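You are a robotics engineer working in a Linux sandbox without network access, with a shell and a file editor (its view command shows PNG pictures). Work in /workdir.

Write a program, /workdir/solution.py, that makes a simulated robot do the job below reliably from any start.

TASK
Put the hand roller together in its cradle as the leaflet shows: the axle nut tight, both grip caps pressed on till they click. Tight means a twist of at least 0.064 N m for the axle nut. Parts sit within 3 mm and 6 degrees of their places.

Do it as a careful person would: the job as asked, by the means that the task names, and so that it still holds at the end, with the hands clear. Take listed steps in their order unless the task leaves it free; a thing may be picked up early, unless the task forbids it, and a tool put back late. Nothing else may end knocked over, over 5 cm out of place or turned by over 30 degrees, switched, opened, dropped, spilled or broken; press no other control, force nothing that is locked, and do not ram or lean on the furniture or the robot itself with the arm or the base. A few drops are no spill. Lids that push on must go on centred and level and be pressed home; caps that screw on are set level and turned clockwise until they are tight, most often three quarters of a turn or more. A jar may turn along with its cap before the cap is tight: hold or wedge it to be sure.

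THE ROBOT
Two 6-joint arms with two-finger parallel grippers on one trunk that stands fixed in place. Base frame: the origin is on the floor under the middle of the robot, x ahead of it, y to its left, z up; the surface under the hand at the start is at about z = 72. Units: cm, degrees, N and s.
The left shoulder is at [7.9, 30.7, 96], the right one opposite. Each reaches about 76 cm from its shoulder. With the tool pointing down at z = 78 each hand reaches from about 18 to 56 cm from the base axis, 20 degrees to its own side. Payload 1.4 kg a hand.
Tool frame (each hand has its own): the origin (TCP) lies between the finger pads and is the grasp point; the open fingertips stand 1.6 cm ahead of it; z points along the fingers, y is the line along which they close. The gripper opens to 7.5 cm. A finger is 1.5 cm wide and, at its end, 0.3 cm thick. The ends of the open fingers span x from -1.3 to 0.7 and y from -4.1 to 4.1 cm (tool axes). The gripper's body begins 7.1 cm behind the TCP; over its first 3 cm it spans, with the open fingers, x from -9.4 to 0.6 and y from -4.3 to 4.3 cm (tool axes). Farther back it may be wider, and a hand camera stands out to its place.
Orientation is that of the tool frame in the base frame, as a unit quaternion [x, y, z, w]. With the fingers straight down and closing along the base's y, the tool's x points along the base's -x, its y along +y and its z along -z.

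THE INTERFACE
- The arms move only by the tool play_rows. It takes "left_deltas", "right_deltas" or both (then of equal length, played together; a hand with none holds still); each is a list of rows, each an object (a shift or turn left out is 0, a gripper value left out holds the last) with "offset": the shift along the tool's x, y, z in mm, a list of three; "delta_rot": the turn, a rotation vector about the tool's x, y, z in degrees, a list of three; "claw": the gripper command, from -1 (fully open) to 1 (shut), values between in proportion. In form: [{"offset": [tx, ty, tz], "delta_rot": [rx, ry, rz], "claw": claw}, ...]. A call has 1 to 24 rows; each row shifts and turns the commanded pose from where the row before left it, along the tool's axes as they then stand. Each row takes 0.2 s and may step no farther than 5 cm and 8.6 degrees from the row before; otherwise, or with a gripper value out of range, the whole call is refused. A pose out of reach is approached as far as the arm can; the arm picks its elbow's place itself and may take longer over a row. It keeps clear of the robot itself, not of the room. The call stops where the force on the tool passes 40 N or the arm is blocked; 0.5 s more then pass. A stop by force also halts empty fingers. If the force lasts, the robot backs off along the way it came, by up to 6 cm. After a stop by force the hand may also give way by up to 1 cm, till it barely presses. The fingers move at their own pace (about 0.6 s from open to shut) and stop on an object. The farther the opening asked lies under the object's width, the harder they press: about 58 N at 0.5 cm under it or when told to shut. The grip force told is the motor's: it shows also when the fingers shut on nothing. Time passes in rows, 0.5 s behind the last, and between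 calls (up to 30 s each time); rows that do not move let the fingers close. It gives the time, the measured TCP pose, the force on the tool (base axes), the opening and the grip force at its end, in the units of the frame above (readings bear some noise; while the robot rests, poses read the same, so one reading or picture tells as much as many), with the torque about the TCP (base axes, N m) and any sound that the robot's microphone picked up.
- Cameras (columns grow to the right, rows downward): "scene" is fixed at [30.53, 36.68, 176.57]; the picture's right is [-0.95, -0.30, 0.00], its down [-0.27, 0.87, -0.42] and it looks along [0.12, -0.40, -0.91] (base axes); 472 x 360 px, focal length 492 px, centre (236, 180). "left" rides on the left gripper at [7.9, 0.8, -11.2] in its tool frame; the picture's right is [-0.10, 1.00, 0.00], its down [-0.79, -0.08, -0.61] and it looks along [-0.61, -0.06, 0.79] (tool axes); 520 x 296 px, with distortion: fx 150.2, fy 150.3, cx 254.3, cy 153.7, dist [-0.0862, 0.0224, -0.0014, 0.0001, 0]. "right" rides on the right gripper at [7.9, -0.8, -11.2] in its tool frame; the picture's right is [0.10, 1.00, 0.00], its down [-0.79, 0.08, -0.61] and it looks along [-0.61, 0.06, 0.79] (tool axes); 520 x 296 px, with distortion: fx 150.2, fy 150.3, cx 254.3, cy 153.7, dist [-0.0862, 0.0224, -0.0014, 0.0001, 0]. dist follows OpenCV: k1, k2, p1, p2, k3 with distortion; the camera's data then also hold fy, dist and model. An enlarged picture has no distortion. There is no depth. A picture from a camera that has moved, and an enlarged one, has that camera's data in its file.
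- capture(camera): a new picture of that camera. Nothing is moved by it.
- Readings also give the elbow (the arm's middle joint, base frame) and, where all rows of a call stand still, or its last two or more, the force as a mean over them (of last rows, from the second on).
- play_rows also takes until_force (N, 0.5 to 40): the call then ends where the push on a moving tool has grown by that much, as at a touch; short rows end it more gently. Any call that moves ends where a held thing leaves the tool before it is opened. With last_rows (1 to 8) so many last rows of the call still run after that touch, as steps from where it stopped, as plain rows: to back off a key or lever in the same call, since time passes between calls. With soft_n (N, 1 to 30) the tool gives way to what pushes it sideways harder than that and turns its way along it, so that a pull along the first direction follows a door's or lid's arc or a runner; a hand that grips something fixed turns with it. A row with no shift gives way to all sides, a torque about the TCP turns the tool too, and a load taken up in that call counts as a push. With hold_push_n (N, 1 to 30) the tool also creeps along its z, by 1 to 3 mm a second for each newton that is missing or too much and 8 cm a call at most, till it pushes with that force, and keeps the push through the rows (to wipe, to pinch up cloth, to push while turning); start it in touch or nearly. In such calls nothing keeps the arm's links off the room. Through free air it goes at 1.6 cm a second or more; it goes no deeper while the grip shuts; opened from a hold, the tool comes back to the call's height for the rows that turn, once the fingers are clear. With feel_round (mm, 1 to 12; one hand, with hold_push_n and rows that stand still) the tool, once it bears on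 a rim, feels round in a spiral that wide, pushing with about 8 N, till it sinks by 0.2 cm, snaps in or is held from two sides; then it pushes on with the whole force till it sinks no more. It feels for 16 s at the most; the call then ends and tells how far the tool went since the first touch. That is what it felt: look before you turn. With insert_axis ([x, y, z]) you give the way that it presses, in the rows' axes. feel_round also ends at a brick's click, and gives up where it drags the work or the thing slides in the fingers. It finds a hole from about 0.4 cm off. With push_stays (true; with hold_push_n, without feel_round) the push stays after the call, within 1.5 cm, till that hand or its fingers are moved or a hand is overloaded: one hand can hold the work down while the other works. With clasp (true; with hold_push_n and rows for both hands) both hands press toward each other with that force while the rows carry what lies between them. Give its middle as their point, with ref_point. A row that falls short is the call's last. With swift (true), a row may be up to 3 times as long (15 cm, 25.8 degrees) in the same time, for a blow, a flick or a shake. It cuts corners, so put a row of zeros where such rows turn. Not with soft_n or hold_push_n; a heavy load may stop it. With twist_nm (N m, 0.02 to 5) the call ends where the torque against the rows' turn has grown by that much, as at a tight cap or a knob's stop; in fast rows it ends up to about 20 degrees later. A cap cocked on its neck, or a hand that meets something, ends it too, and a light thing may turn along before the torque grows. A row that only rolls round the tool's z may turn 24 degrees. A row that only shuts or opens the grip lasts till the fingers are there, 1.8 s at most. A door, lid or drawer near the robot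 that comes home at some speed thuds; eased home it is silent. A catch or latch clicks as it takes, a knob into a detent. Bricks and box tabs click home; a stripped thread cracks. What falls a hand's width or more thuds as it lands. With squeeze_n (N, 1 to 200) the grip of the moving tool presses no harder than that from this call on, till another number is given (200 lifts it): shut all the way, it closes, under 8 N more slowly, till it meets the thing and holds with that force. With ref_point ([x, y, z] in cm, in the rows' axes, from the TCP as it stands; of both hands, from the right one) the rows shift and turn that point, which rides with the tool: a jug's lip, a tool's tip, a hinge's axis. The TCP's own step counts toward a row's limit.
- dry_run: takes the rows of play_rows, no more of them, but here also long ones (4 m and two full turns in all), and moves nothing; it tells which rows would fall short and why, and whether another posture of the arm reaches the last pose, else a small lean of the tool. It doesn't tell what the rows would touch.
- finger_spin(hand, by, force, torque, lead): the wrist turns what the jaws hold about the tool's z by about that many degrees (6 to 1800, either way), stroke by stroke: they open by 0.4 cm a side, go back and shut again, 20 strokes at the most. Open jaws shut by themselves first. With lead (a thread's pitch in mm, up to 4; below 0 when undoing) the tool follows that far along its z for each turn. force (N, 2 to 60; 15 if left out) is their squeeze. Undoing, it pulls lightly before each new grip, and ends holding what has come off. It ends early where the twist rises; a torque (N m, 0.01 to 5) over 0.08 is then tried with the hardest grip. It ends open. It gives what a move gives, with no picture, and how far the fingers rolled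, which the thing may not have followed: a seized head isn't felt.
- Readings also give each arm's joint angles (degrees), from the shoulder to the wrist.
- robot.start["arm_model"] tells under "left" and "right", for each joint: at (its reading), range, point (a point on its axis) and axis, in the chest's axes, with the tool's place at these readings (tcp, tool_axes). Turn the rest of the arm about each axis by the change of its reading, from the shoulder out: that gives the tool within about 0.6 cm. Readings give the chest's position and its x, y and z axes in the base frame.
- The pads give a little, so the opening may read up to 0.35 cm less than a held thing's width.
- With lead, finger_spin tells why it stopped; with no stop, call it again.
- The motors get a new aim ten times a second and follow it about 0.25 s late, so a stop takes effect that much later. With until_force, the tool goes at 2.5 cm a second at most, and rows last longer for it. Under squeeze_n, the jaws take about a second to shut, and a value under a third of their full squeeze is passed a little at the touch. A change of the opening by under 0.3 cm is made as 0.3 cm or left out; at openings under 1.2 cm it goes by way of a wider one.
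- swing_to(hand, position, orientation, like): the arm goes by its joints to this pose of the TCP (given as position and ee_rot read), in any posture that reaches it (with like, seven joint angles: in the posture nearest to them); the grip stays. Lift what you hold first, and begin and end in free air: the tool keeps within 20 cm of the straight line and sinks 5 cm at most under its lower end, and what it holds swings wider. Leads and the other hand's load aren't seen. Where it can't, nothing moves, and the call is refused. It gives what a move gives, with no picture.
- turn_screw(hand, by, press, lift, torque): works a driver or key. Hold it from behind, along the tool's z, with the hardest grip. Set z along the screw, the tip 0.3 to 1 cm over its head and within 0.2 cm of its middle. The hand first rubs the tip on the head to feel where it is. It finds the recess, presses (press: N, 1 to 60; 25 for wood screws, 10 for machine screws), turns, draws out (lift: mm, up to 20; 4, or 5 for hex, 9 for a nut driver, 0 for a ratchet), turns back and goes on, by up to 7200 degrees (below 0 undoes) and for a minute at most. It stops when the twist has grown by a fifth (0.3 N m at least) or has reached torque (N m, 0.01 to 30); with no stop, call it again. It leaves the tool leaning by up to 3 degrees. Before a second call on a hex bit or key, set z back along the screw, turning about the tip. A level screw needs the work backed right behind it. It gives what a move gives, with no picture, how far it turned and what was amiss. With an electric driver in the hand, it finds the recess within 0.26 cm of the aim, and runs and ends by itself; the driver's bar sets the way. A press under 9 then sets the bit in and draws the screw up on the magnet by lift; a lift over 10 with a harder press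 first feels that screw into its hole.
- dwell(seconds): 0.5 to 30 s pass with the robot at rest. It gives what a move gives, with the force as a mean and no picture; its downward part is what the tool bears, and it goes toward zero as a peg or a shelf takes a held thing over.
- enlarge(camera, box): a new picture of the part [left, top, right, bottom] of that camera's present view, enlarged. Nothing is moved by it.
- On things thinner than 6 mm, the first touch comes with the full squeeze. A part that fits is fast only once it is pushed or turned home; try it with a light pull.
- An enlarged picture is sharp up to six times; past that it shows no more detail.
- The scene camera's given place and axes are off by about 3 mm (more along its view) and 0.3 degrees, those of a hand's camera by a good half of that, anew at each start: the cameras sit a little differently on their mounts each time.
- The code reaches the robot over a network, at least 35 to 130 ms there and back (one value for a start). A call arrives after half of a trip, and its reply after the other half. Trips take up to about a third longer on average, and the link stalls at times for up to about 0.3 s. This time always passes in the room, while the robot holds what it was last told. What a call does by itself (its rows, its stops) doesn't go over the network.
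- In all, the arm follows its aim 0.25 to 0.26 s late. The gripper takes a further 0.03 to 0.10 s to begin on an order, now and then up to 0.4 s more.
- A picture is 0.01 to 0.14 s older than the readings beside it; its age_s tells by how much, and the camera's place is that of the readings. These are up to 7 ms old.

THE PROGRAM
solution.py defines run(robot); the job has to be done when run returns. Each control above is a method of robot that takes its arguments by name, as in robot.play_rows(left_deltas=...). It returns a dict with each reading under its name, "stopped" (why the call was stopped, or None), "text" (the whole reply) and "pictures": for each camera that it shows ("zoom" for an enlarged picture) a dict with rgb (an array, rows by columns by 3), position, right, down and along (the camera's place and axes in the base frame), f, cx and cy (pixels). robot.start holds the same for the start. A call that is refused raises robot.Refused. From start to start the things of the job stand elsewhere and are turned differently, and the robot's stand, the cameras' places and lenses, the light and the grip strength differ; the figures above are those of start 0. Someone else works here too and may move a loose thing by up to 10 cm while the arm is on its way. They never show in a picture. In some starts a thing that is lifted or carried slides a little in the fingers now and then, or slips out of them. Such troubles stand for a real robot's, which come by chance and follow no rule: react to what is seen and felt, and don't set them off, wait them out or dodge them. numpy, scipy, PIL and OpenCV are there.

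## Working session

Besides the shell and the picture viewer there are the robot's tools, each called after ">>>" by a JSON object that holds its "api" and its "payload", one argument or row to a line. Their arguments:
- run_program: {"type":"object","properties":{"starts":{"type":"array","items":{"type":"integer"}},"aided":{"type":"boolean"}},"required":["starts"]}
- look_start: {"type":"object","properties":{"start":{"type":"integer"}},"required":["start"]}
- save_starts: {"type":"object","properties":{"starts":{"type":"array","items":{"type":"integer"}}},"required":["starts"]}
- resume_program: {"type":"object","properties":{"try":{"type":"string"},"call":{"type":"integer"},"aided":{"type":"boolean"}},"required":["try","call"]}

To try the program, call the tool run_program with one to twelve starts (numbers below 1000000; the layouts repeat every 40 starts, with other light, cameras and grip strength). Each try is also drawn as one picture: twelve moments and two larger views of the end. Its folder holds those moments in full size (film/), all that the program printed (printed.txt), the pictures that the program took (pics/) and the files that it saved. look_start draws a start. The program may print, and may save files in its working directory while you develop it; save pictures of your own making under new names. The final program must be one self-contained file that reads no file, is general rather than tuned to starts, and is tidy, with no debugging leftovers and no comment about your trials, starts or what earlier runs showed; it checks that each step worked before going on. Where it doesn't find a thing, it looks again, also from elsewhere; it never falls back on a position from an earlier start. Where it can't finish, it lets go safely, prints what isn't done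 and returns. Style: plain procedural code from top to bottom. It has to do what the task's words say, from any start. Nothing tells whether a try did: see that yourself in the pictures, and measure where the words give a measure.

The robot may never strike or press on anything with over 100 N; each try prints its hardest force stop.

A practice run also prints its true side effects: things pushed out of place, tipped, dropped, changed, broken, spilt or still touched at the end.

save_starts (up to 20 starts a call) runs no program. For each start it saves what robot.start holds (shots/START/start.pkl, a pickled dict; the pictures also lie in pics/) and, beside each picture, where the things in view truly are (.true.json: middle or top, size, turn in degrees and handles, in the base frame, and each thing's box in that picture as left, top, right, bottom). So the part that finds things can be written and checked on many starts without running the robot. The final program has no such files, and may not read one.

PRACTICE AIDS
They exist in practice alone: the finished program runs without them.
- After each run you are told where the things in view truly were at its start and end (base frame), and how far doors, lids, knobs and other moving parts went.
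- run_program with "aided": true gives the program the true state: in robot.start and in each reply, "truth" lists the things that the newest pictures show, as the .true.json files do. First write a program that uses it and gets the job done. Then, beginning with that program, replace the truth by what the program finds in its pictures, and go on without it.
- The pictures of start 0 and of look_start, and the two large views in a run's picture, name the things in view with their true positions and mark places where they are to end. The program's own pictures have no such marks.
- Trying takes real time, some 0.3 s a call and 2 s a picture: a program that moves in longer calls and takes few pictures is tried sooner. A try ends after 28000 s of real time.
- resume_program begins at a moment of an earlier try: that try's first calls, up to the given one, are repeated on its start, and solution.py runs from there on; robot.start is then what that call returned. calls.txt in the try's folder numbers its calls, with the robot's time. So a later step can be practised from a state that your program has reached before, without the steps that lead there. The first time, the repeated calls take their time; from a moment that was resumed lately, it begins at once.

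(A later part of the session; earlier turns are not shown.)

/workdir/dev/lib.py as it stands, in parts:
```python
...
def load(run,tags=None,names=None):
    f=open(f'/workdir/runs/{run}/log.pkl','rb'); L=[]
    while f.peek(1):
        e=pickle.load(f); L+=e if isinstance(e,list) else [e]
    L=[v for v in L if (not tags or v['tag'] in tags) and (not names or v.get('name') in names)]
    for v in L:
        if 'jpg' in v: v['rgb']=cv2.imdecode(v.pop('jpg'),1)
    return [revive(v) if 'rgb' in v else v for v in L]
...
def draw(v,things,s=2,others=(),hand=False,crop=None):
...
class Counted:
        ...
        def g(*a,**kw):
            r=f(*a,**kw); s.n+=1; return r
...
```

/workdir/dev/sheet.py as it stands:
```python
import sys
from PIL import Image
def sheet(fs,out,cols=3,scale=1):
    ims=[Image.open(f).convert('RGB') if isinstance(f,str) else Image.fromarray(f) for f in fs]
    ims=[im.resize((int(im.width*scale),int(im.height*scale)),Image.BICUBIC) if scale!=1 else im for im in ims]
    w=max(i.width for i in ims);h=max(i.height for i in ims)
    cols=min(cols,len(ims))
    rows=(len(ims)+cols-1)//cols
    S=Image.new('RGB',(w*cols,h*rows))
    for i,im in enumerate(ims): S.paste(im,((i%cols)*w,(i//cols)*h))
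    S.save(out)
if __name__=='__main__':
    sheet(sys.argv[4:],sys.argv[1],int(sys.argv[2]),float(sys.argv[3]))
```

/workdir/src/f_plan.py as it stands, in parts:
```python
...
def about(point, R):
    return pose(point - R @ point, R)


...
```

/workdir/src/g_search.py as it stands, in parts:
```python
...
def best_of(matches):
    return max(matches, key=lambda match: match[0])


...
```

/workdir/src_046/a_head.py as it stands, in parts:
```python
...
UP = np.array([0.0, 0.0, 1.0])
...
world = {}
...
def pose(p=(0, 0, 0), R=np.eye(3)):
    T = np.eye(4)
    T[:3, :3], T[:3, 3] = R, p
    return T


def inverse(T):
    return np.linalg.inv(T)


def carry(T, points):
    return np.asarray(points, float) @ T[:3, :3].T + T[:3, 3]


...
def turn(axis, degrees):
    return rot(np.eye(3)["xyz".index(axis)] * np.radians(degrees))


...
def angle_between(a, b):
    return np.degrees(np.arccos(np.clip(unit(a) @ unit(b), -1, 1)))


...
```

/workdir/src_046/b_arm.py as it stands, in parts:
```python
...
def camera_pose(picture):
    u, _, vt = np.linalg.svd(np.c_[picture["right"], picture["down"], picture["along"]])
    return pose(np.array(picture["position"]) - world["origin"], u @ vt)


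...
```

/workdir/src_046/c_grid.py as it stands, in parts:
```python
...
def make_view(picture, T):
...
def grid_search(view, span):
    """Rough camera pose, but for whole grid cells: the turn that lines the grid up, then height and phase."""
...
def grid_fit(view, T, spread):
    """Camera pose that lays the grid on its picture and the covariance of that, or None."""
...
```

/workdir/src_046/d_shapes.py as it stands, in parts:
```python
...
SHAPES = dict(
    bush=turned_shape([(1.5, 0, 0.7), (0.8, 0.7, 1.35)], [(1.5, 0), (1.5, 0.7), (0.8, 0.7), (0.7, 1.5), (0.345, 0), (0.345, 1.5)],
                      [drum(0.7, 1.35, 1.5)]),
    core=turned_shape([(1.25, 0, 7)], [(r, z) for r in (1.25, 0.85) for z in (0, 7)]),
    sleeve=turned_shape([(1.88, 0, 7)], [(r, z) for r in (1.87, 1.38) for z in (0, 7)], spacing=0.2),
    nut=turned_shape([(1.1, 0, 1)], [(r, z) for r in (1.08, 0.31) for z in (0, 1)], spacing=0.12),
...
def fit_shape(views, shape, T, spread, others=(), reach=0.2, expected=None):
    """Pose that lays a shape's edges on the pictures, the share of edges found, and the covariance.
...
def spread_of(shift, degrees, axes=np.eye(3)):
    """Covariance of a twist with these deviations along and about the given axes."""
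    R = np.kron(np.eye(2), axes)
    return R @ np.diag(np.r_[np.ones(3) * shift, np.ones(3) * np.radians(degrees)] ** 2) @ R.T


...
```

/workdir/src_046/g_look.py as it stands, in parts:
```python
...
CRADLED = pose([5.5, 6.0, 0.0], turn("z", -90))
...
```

View /workdir/pics/a.png

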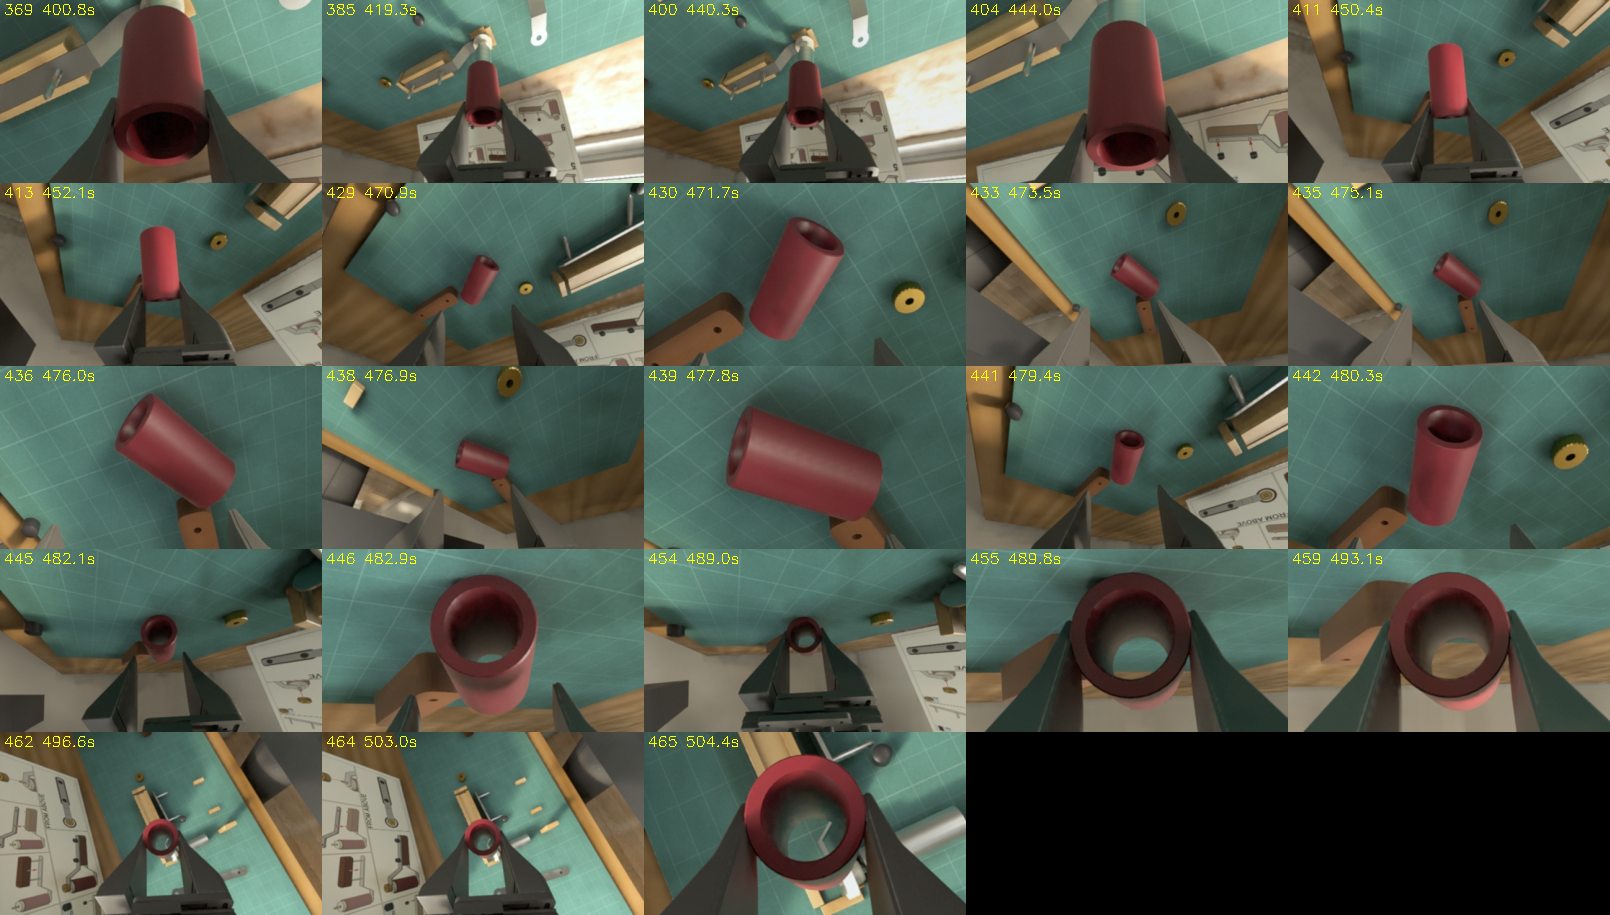

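```bash
cd /workdir; cat > dev/path.py <<'E'
import sys,glob,os,json
from lib import *
run,a,b,hand=sys.argv[1],int(sys.argv[2]),int(sys.argv[3]),sys.argv[4]; o=np.array([float(sys.argv[5]),float(sys.argv[6]),72.6])
s=1 if hand=='left' else -1
u,_,vt=np.linalg.svd(np.c_[[-.1*s,1,0],[-.79,-.08*s,-.61],[-.61,-.06*s,.79]]); M=pose([7.9,.8*s,-11.2],u@vt)
for n,f in sorted((int(os.path.basename(f).split('_')[0]),f) for f in glob.glob(f'/workdir/runs/{run}/pics/*_zoom.json')):
    if a<=n<=b:
        j=json.load(open(f)); u,_,vt=np.linalg.svd(np.c_[j['right'],j['down'],j['along']]); T=pose(np.array(j['position'])-o,u@vt)@inverse(M)
        print(n,T[:3,3],'z',T[:3,2],'pitch %.1f'%angle_between(T[:3,2],-UP),'y',T[:3,1],'f',j['f'])
E
cd dev; python3 path.py 047_start21 322 413 left 37.5 8; python3 - <<'E'
import sys; sys.path.insert(0,'/workdir/dev')
from sheet import sheet
import glob
sheet([f'/workdir/runs/047_start21/pics/{n}_zoom.png' for n in (329,340,369,404,400,411)],'/workdir/pics/b.png',3,1)
E
```

```text
323 [-12.23  28.84   6.92] z [ 0.06  0.01 -1.  ] pitch 3.6 y [-0.35  0.94 -0.02] f 220.4
324 [-12.23  28.84   6.92] z [ 0.06  0.01 -1.  ] pitch 3.6 y [-0.35  0.94 -0.02] f 566.9
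326 [-12.28  28.82   9.75] z [ 0.06  0.   -1.  ] pitch 3.2 y [-0.35  0.94 -0.02] f 569.0
328 [ 5.59  5.35 18.93] z [ 0.07 -0.05 -1.  ] pitch 4.9 y [ 0.33  0.94 -0.02] f 220.6
329 [ 5.59  5.35 18.93] z [ 0.07 -0.05 -1.  ] pitch 4.9 y [ 0.33  0.94 -0.02] f 569.0
334 [ 5.5   5.15 17.39] z [ 0.07 -0.06 -1.  ] pitch 5.3 y [ 0.33  0.94 -0.03] f 220.6
340 [ 5.57  5.13 16.6 ] z [ 0.07 -0.07 -1.  ] pitch 5.7 y [ 0.33  0.94 -0.04] f 554.1
352 [ 5.7   5.05 15.04] z [ 0.06 -0.07 -1.  ] pitch 5.3 y [ 0.33  0.94 -0.04] f 220.6
359 [ 5.65  5.12 15.03] z [ 0.06 -0.07 -1.  ] pitch 5.1 y [ 0.33  0.94 -0.04] f 220.6
369 [ 5.79  5.   13.83] z [ 0.07 -0.07 -1.  ] pitch 5.5 y [ 0.33  0.94 -0.04] f 561.8
385 [ 5.37  5.21 15.84] z [ 0.33 -0.16 -0.93] pitch 21.5 y [ 0.34  0.94 -0.04] f 220.6
400 [ 5.25  5.27 15.72] z [ 0.32 -0.16 -0.93] pitch 21.2 y [ 0.34  0.94 -0.05] f 220.6
404 [ 5.4   5.14 15.69] z [ 0.33 -0.16 -0.93] pitch 21.7 y [ 0.34  0.94 -0.05] f 498.5
411 [ -4.73 -21.42  10.98] z [ 0.18 -0.33 -0.93] pitch 22.0 y [ 0.86  0.52 -0.02] f 220.6
413 [ -4.73 -21.42  10.98] z [ 0.18 -0.33 -0.93] pitch 22.0 y [ 0.86  0.52 -0.02] f 220.6
```

View /workdir/pics/b.png

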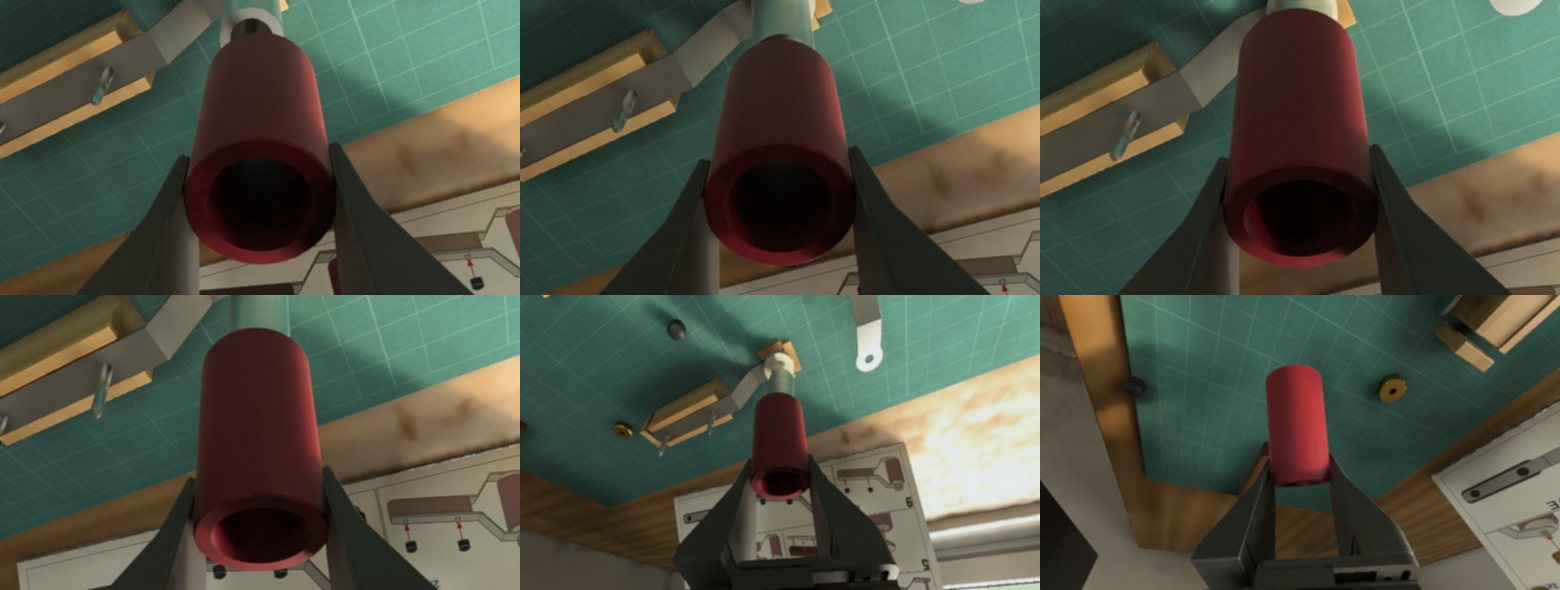

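View /workdir/runs/047_start25/film.png

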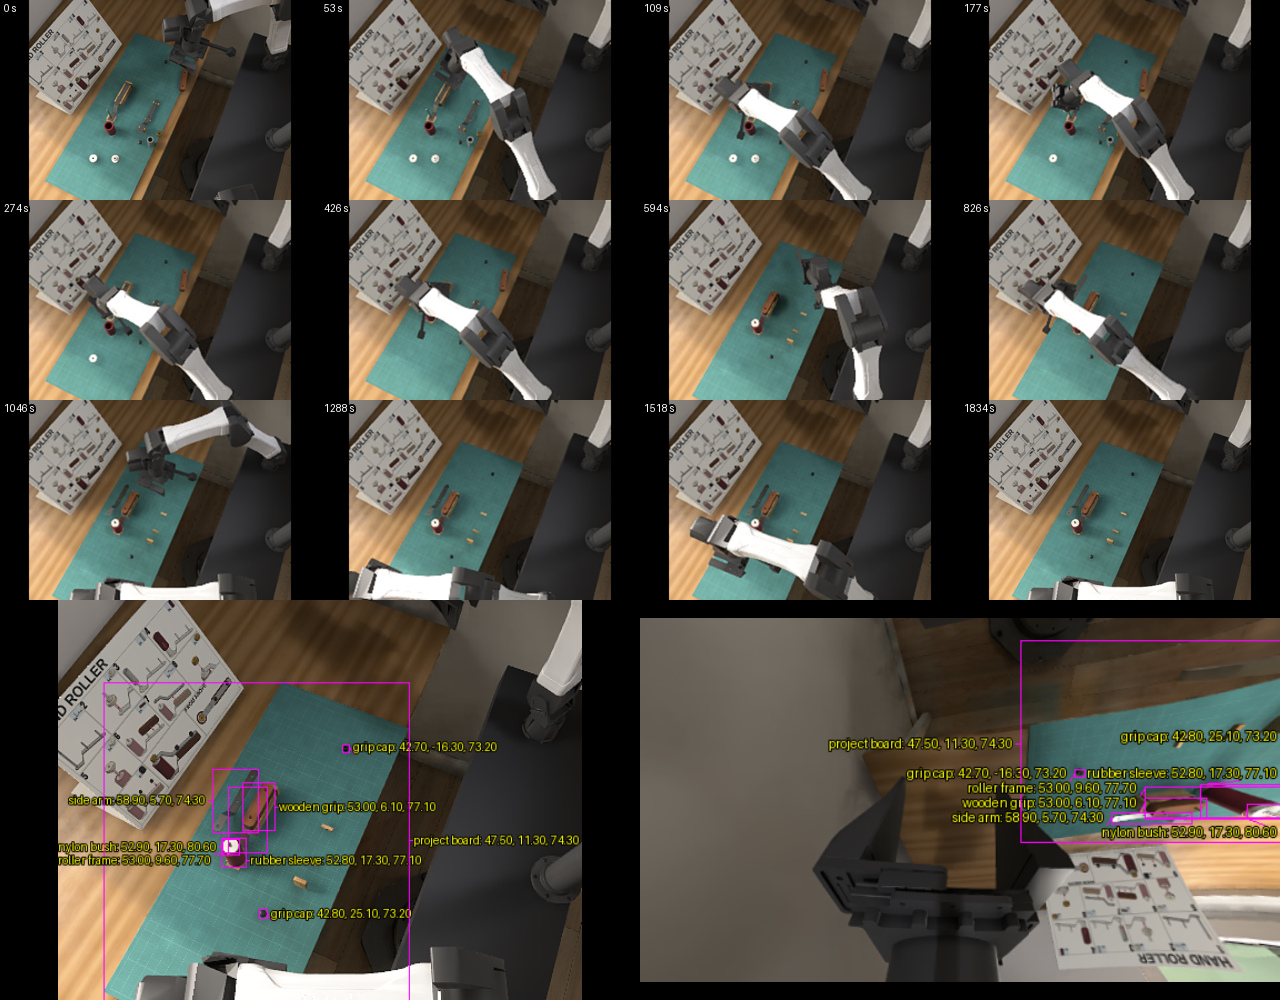

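View /workdir/runs/047_start23/film.png

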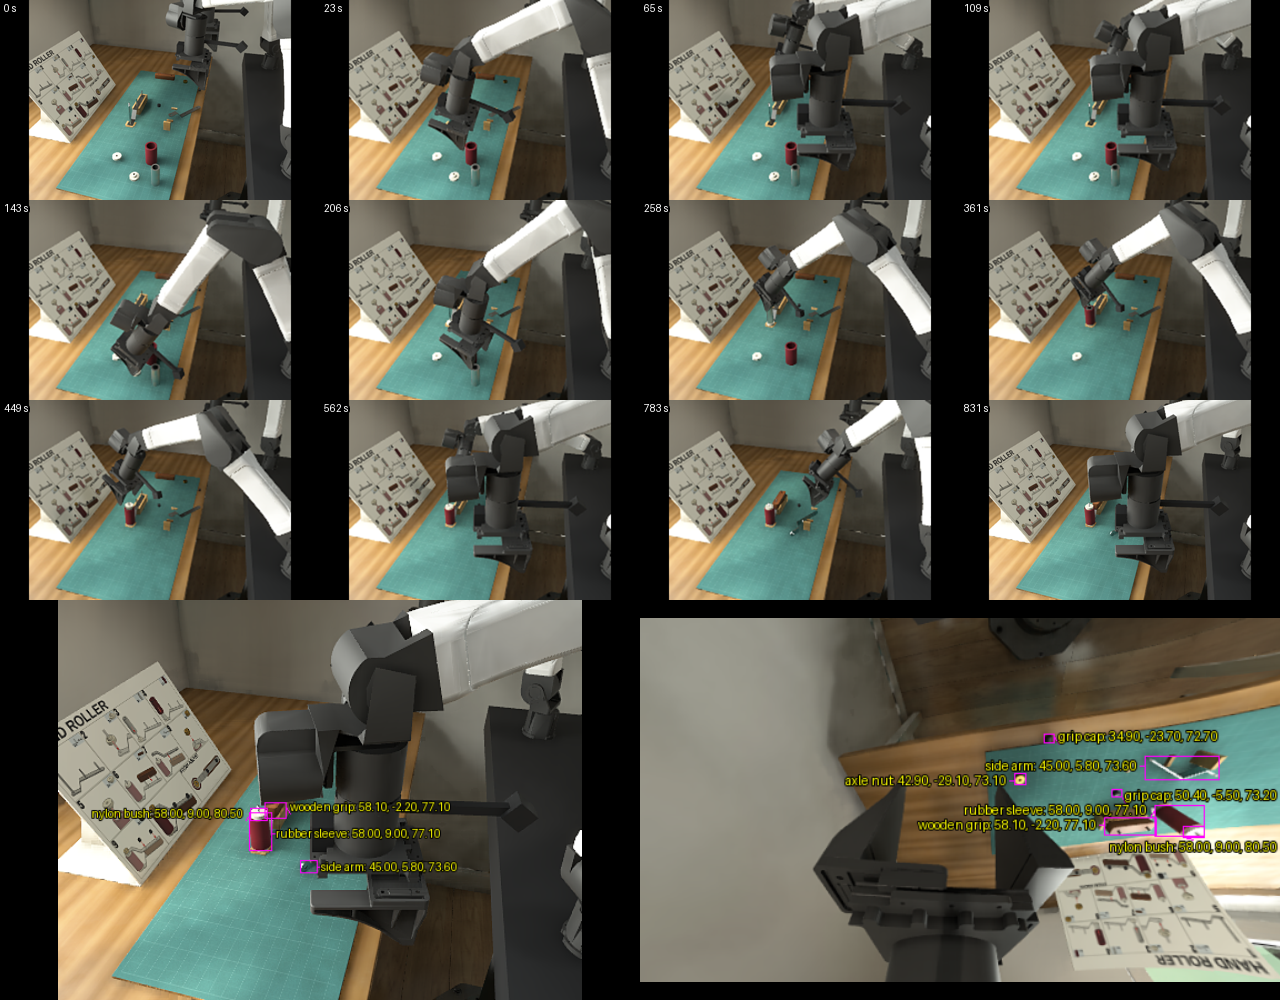

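```bash
cd /workdir/dev; python3 - <<'E'
import glob,os
run='047_start25'
P=sorted(int(os.path.basename(f).split('_')[0]) for f in glob.glob(f'/workdir/runs/{run}/pics/*_zoom.png'))
C=[l.split() for l in open(f'/workdir/runs/{run}/calls.txt')]
E=[c for c in C if c[3]=='enlarge']
print(len(P),len(E))
E
cat > pp.py <<'E'
import sys,glob,os,cv2,numpy as np
from PIL import Image
from sheet import sheet
run,a,b=sys.argv[1],float(sys.argv[2]),float(sys.argv[3]); step=int(sys.argv[4]) if len(sys.argv)>4 else 1; sc=float(sys.argv[5]) if len(sys.argv)>5 else 0.62
fs=sorted((int(os.path.basename(f).split('_')[0]),f) for f in glob.glob(f'/workdir/runs/{run}/pics/*_zoom.png'))
E=[c for c in (l.split() for l in open(f'/workdir/runs/{run}/calls.txt')) if c[3]=='enlarge']
ims=[]
for (n,f),c in [x for x in zip(fs,E) if a<=float(x[1][1])<=b][::step]:
    im=np.array(Image.open(f).convert('RGB')); im=cv2.resize(im,None,fx=sc*520/im.shape[1],fy=sc*520/im.shape[1],interpolation=cv2.INTER_AREA); im=(255*(im/255.)**0.8).astype(np.uint8)
    cv2.putText(im,'p%d c%s %ss'%(n,c[0],c[1]),(3,14),0,0.5,(255,255,0),1); ims.append(im[:int(300*sc)])
sheet(ims,'/workdir/pics/a.png',max(1,int(1650/(520*sc))))
print(len(ims))
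E
python3 pp.py 047_start25 520 600
```

```text
605 605
22
```

View /workdir/pics/a.png

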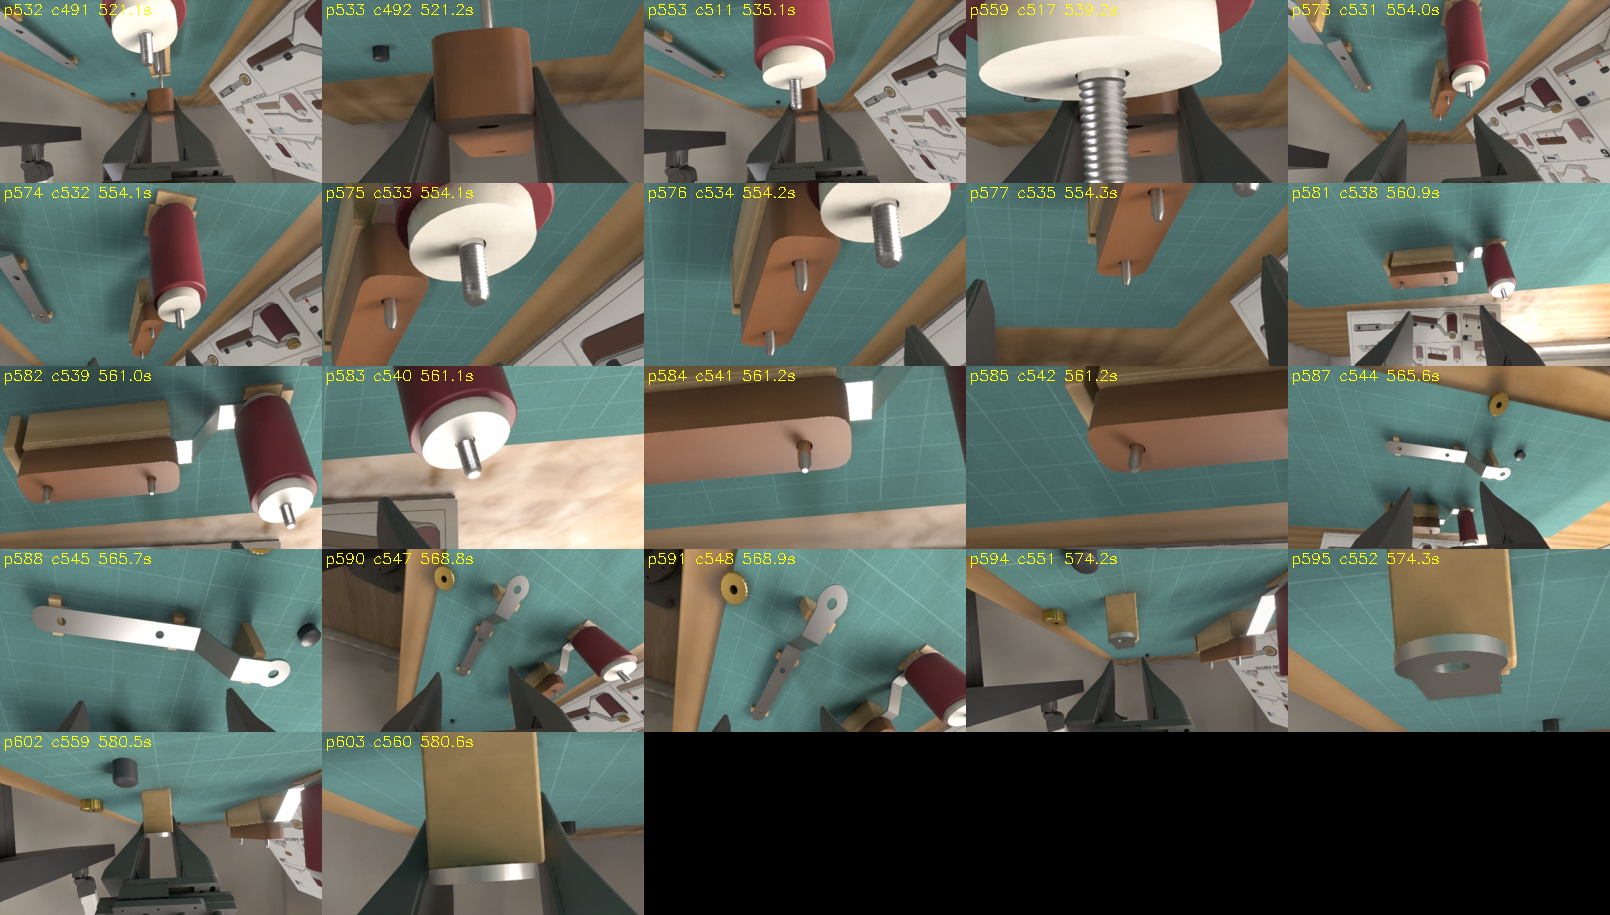

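```bash
cd /workdir/dev; python3 pp.py 047_start23 545 700 1 0.62; grep -c . ../runs/047_start23/calls.txt
```

```text
46
654
```

View /workdir/pics/a.png

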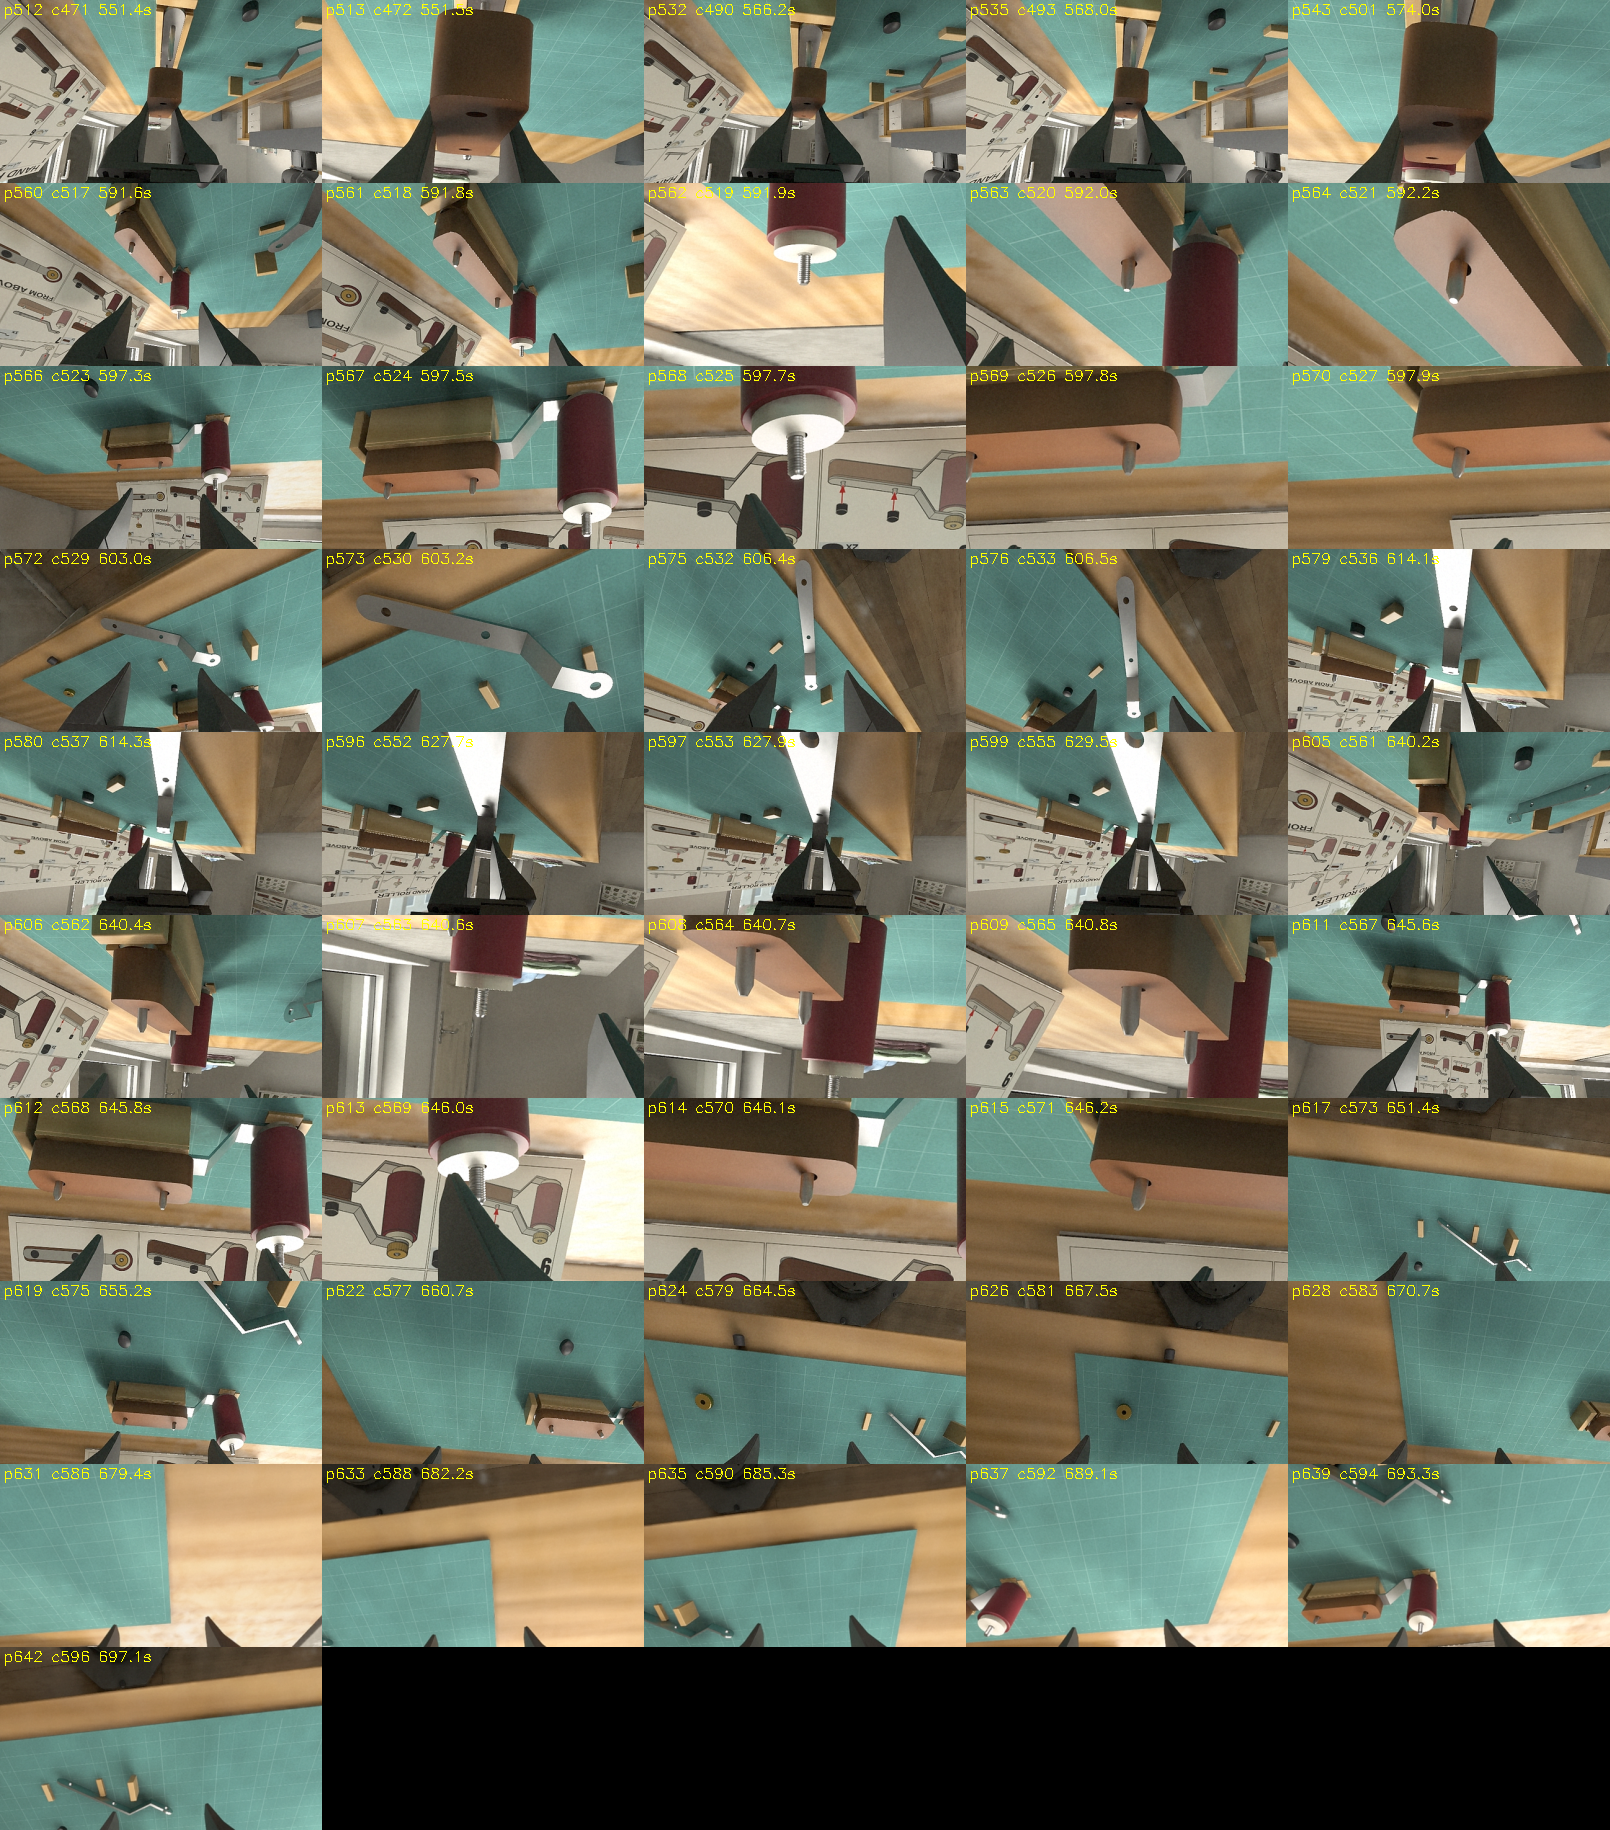

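```bash
cd /workdir; grep -n "dbg" src/h_hands.py | cut -c1-220; ls -d runs/04[0-5]* | tr '\n' ' '; awk '/CHECKPOINT core/,/CHECKPOINT sleeve/' runs/045_start12/printed.txt | cut -c1-200 | head -50
```

```text
24:    dbg('hover', name, share, twist_between(things[name]["T"], T) * 10)
25:    dbg_keep(view, 'hover', name, T)
33:    dbg('at grasp', twist_between(goal, tool(hand)) * 10, arms[hand]["force"])
35:    dbg('shut', arms[hand]["width"], world["reply"][hand + "_grip_force"], arms[hand]["force"])
40:    dbg('in fingers', share, twist_between(things[name]["T"], T) * 10, (inverse(tool(hand)) @ T)[:3, 3])
41:    dbg_keep(view, 'shut', name, T)
93:    dbg('hold', len(fits), share, change[:3] @ now[:3, :3] * 10, np.degrees(change[3:] @ now[:3, :3]), arm["width"])
94:    for view in views: dbg_keep(view, 'hold', name, T)
111:        dbg('   low %.2f lag %.2f' % (height - sunk, lag), (carry(tool(hand), points) - carry(goal, points))[:, :2].ravel() * 10, arms[hand]["force"], arms[hand]["width"])
123:            dbg_keep(world['last_look'], 'line', arms[hand]["held"])
126:    dbg('lined up', misses(hand, goal, points))
158:        dbg('caught at', caught[-1], aim, track[-1], miss.ravel())
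178:        dbg('hangs?', share, show(T), (T - seat)[2, 3])
179:        dbg_keep(view, 'hangs', name, T)
203:    dbg('watch', [unit(v["T"][:3, 3] - middle) for v in views])
328:        dbg('   push', force, arms[hand]["force"], twist_between(rest, arms[hand]["read"], carry(rest, tip)) * [10, 10, 10, 57, 57, 57])
342:    dbg('PRESS', name, hand, goal[:3, 2], most)
runs/040_start12 runs/041_start9 runs/042_start49 runs/042_start9 runs/043_start9 runs/044_start9 runs/045_start12 runs/045_start15 runs/045_start16 runs/045_start18 runs/045_start19 runs/045_start43 runs/045_start48 runs/045_start9   180 CHECKPOINT core 140
  189 closely core 0.89 [-7.   28.3  -0.01] tilt 0.2 yaw -1.0 -> [-7.01 28.29  0.  ] tilt 0.0 yaw -1.0
  189 PLAN core True left -0.75 [ 0.61 -0.01 -0.79] [ 0.58 -0.21 -0.79] [5.53 5.98 8.08]
  195 hover core 0.88 [ 0.4  -0.23 -0.08 -0.03 -0.06 -0.  ]
  202 at grasp [ 0.26 -0.23 -0.62  0.02 -0.03  0.02] [-6.8 -0.4  2.8]
  204 shut 2.38 19.80 [-1.4 -0.4  1.3]
  204 in fingers 0.82 [ 0.15 -0.72 -0.    0.04  0.03  0.  ] [-0.4  -0.   -0.16]
  206 hold 1 0.90 [ 0.18  0.06 -0.17] [-0.1   0.18  0.08] 2.38
  211 hold 1 0.84 [ 0.33  0.17 -0.44] [-0.16  0.13  0.12] 2.38
  212    low 10.88 lag 0.00 [-0.5   0.51] [1.1 0.1 0.6] 2.38
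  212    low 10.06 lag 0.00 [-2.06 -0.84] [-10.6   3.3  -2. ] 2.38
  213    low 9.85 lag 0.15 [-1.07 -1.  ] [0.9 0.5 1. ] 2.38
  214    low 9.68 lag 0.14 [-1.02 -1.17] [-1.3  0.3  1.4] 2.38
  215 lined up [0.13 0.11]
  216    low 9.35 lag 0.00 [-0.47 -1.47] [ 8.  -2.  -0.2] 2.38
  216    low 9.24 lag 0.09 [ 0.54 -1.33] [0.5 0.3 0.3] 2.38
  217    low 9.01 lag 0.06 [-0.35 -0.4 ] [-0.5 -0.4  0.6] 2.38
  218    low 8.87 lag 0.12 [ 0.07 -0.48] [-3.4  0.2 -0.7] 2.38
  219    low 8.74 lag 0.16 [ 0.74 -0.33] [-0.6 -0.8  0.4] 2.38
  219 hold 1 0.86 [ 0.05 -0.   -0.12] [ 0.   -0.09 -0.  ] 2.38
  220    low 8.09 lag 0.00 [ 0.17 -0.23] [-8.6  4.   0.8] 2.38
  220    low 7.46 lag 0.00 [0.74 0.63] [-4.9  1.1  0.2] 2.38
  221    low 6.90 lag 0.04 [0.29 1.16] [-1.6 -0.6  0.7] 2.38
  222    low 6.15 lag 0.00 [0.99 0.11] [-0.4 -0.6  0.8] 2.38
  223    low 5.57 lag 0.02 [0.18 0.41] [ 0.3 -0.4  0.3] 2.38
  223    low 4.79 lag 0.00 [-0.58  0.71] [ 0.4 -0.1  1.9] 2.38
  224    low 4.46 lag 0.27 [0.26 0.54] [ 0.2 -0.6  1.1] 2.38
  225    low 4.14 lag 0.15 [-0.33  0.03] [-9.5  4.5  0. ] 2.38
  226    low 3.64 lag 0.25 [ 0.94 -0.19] [ 7.2 -2.9 -0.9] 2.38
  226    low 3.08 lag 0.29 [0.24 0.1 ] [0.2 0.  0.6] 2.38
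  227    low 2.91 lag 0.30 [0.25 0.02] [ 2.8 -0.7  0.2] 2.38
  228    low 2.54 lag 0.13 [-0.82  0.26] [-10.4   3.8  -0.2] 2.38
  229    low 2.17 lag 0.30 [ 0.66 -0.17] [-0.5  0.1  0.7] 2.38
  229    low 1.96 lag 0.29 [ 1.33 -0.35] [-0.2  0.6  1.4] 2.38
  230    low 1.67 lag 0.20 [0.37 0.27] [ 0.6 -0.6  1.9] 2.38
  231    low 1.35 lag 0.26 [0.17 0.35] [-0.5  0.7 -0.1] 2.38
  235 lined up [0.08 0.02]
  236    low 1.04 lag -0.34 [0.31 1.18] [-3.3  0.7 -0.1] 2.38
  236    low 0.89 lag 0.00 [0.27 1.04] [-2.1  0.1  0.6] 2.38
  237    low 0.56 lag 0.00 [1.21 0.18] [ 1.1 -0.4 -1. ] 2.38
  238    low 0.53 lag 0.17 [1.35 0.07] [ 0.  -0.5  0.7] 2.38
  239    low 0.39 lag 0.21 [0.93 0.23] [ 0.3  0.  -0.9] 2.38
  239 hold 1 0.92 [ 0.08 -0.09 -0.1 ] [ 0.16  0.2  -0.13] 2.38
  240    low 0.10 lag 0.00 [-0.44  0.6 ] [-1.9  0.8  0.4] 2.38
  254 frame 0.75 [ 5.57  5.95 -0.01] tilt 0.4 yaw -90.3
  254 seated core [0.95 0.95 0.34 0.31 0.29 0.33 0.27 0.28 0.3  0.  ] [-0.04  0.09  0.01]
  254 CHECKPOINT sleeve 226
```

```bash
cd /workdir; for r in runs/03[6-9]* runs/04[0-5]*; do awk -v r=$r '/CHECKPOINT sleeve/{on=1} /CHECKPOINT upper/{on=0} on&&/ shut /{w=w" "$3} on&&/caught at/{c++} on&&/Trying/{t++} on&&/PLAN/{p=$5" "$(NF-5)$(NF-4)$(NF-3)} END{if(w)print r,"w",w,"caught",c+0,"retries",t+0,p}' $r/printed.txt; done; awk '/CHECKPOINT sleeve/,/CHECKPOINT upper/' runs/045_start15/printed.txt | grep -v "low " | cut -c1-170 | head -40
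```

```text
runs/036_start3 w  3.54 caught 5 retries 0 left -0.25-0.7]
runs/036_start6 w  3.56 caught 7 retries 0 left -0.25-0.7]
runs/036_start8 w  3.60 caught 0 retries 0 left -0.4-0.6]
runs/036_start9 w  3.60 caught 2 retries 0 left -0.25-0.7]
runs/039_start12 w  3.54 caught 0 retries 0 left 0.58-0.21-0.79]
runs/039_start2 w  3.62 caught 0 retries 0 left 0.-0.-1.]
runs/039_start3 w  3.62 3.60 caught 20 retries 1 left -0.25-0.7]
runs/039_start4 w  3.56 caught 1 retries 0 left 0.26-0.05-0.96]
runs/039_start5 w  3.61 caught 0 retries 0 left 0.-0.-1.]
runs/039_start6 w  3.56 caught 2 retries 0 left -0.25-0.7]
runs/039_start8 w  3.60 caught 4 retries 0 left 0.69-0.4-0.61]
runs/039_start9 w  3.53 caught 1 retries 0 left -0.24-0.7]
runs/045_start12 w  3.60 3.57 caught 0 retries 1 left 0.58-0.21-0.79]
runs/045_start15 w  3.56 caught 2 retries 0 left 0.33-0.2-0.92]
runs/045_start16 w  3.54 caught 1 retries 0 left 0.48-0.18-0.86]
runs/045_start18 w  3.54 caught 0 retries 0 left 0.47-0.18-0.86]
runs/045_start19 w  3.64 caught 0 retries 0 left 0.58-0.22-0.79]
runs/045_start43 w  3.55 caught 2 retries 0 left -0.25-0.7]
runs/045_start9 w  3.53 caught 7 retries 0 left -0.25-0.7]
  250 CHECKPOINT sleeve 217
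  259 closely sleeve -1.04 [ 4.58 33.39  1.01] tilt 36.2 yaw 14.1 -> [ 4.58 33.39  1.01] tilt 36.2 yaw 14.1
  259 search sleeve 0.99 [ 6.58 29.24 -0.04] tilt 0.3 yaw -0.5
  267 closely sleeve 0.95 [ 6.58 29.25 -0.01] tilt 0.2 yaw 3.3 -> [ 6.59 29.25  0.  ] tilt 0.0 yaw 3.3
  267 PLAN sleeve True left -0.45 [ 0.38 -0.04 -0.92] [ 0.33 -0.2  -0.92] [5.62 5.98 8.07]
  270 hover sleeve 0.95 [-0.46  0.11  0.04  0.01  0.04  0.  ]
  274 at grasp [ 0.79 -0.45  0.11 -0.04 -0.03 -0.01] [-0.2  0.6  1. ]
  277 shut 3.56 4.10 [-0.2 -0.1  0.2]
  277 in fingers 0.95 [-0.2  -0.37  0.45  0.09  0.03 -0.  ] [-0.33  0.01 -0.44]
  279 hold 1 0.99 [-0.48  0.03  0.39] [-0.07 -0.44  0.03] 3.56
  284 hold 1 0.91 [-0.2  -0.13  0.32] [ 0.21  0.05 -0.09] 3.56
  288 lined up [0.06 0.1 ]
  292 hold 1 0.87 [-0.01 -0.12 -0.01] [-0.02  0.01  0.01] 3.76
  305 lined up [0.07 0.04]
  312 hold 1 0.88 [ 0.57 -0.09 -0.33] [-0.05  1.35  0.03] 3.76
  312 caught at [ 0.1  -0.06] [0. 0.] [ 0.24 -0.1   6.95] [ 0.11 -0.03  6.96]
  320 lined up [0.04 0.09]
  326 hold 1 0.87 [ 0.19 -0.04 -0.21] [-0.08  0.26  0.04] 3.76
  326 caught at [ 0.06 -0.09] [-0.07  0.05] [ 0.14 -0.19  6.96] [ 0.07 -0.14  6.96]
  333 lined up [0.04 0.01]
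  339 hold 1 0.88 [ 0.18  0.03 -0.18] [ 0.02  0.28 -0.01] 3.76
  365 frame 0.74 [ 5.56  5.94 -0.02] tilt 0.3 yaw -90.2
  365 seated sleeve [0.84 0.81 0.73 0.35 0.27 0.26 0.24 0.25 0.26 0.  ] [ 0.13 -0.01 -0.01]
  365 CHECKPOINT upper bush 353
```

```bash
cd /workdir/dev; cat > off.py <<'E'
import json
from lib import *
from PIL import Image
def getpic(run,n,o,hand):
    j=json.load(open(f'/workdir/runs/{run}/pics/{n:03d}_zoom.json')); j['rgb']=np.array(Image.open(f'/workdir/runs/{run}/pics/{n:03d}_zoom.png').convert('RGB'))
    world['origin']=np.array([*o,72.6]); s=1 if hand=='left' else -1
    u,_,vt=np.linalg.svd(np.c_[[-.1*s,1,0],[-.79,-.08*s,-.61],[-.61,-.06*s,.79]]); M=pose([7.9,.8*s,-11.2],u@vt)
    T=camera_pose(j); v=make_view(j,T); v.update(tool=T@inverse(M),width=3.76,hand=hand,M=M,T0=T); return v
def fix(v):
    r=grid_search(v,8.8); f=grid_fit(v,r,spread_of(1,2)); v['T']=f[0]; v['tool']=f[0]@inverse(v['M']); return v
def like(v,ref):
    v['T']=ref['T']@inverse(ref['T0'])@v['T0']; v['tool']=v['T']@inverse(v['M']); return v
E
python3 - <<'E'
from off import *
R='047_start21'; g=lambda n:getpic(R,n,(37.5,8),'left')
ims=[]
for ref,n in ((334,340),(359,369),(400,404),(411,411)):
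    a=fix(g(ref)); v=like(g(n),a); t=v['tool']
    best=[]
    for sw in range(-50,51,4):
      for sl in (-0.5,0,0.5):
        H=pose([-0.3,0,-0.3+sl])@about(np.array([0,0,1.2]),turn('y',sw))@pose([0,0,7],turn('y',180))
        T,s,_=fit_shape([v],SHAPES['sleeve'],t@H,spread_of(0.2,(1,4,1),t[:3,:3]),(),0.3); best.append((s,sw,T))
    s,sw,T=best_of(best)
    print(n,'tool',t[:3,3],t[:3,2],'share %.2f'%s,sw,'bottom',T[:3,3],'axis',T[:3,2],'top in tool',carry(inverse(t)@T,[0,0,7]),(inverse(t)@T)[:3,2])
    ims.append(draw(v,[('sleeve',T),('frame',CRADLED),('core',CRADLED@pose([0,0,1]))],1.5))
sheet(ims,'/workdir/pics/a.png',2)
E
```

```text
340 tool [ 5.43  6.07 16.49] [ 0.01 -0.02 -1.  ] share 0.91 -10 bottom [5.69 5.99 9.68] axis [-0.03  0.01  1.  ] top in tool [-0.04  0.03 -0.19] [ 0.01 -0.01 -1.  ]
369 tool [ 5.6   5.92 13.74] [ 0.01 -0.02 -1.  ] share 0.91 -2 bottom [4.78 6.18 7.21] axis [ 0.16 -0.05  0.99] top in tool [-0.28  0.03 -0.37] [-0.18 -0.   -0.98]
404 tool [ 5.19  3.97 15.07] [ 0.27 -0.12 -0.95] share 0.90 18 bottom [5.44 3.82 8.45] axis [0.02 0.01 1.  ] top in tool [-0.53  0.03 -0.23] [-0.32 -0.   -0.95]
411 tool [ -3.84 -21.46   9.98] [ 0.16 -0.25 -0.96] share 0.98 46 bottom [ -5.22 -18.9    4.22] axis [ 0.28 -0.49  0.82] top in tool [-1.03  0.04  0.31] [-0.78 -0.   -0.62]
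```

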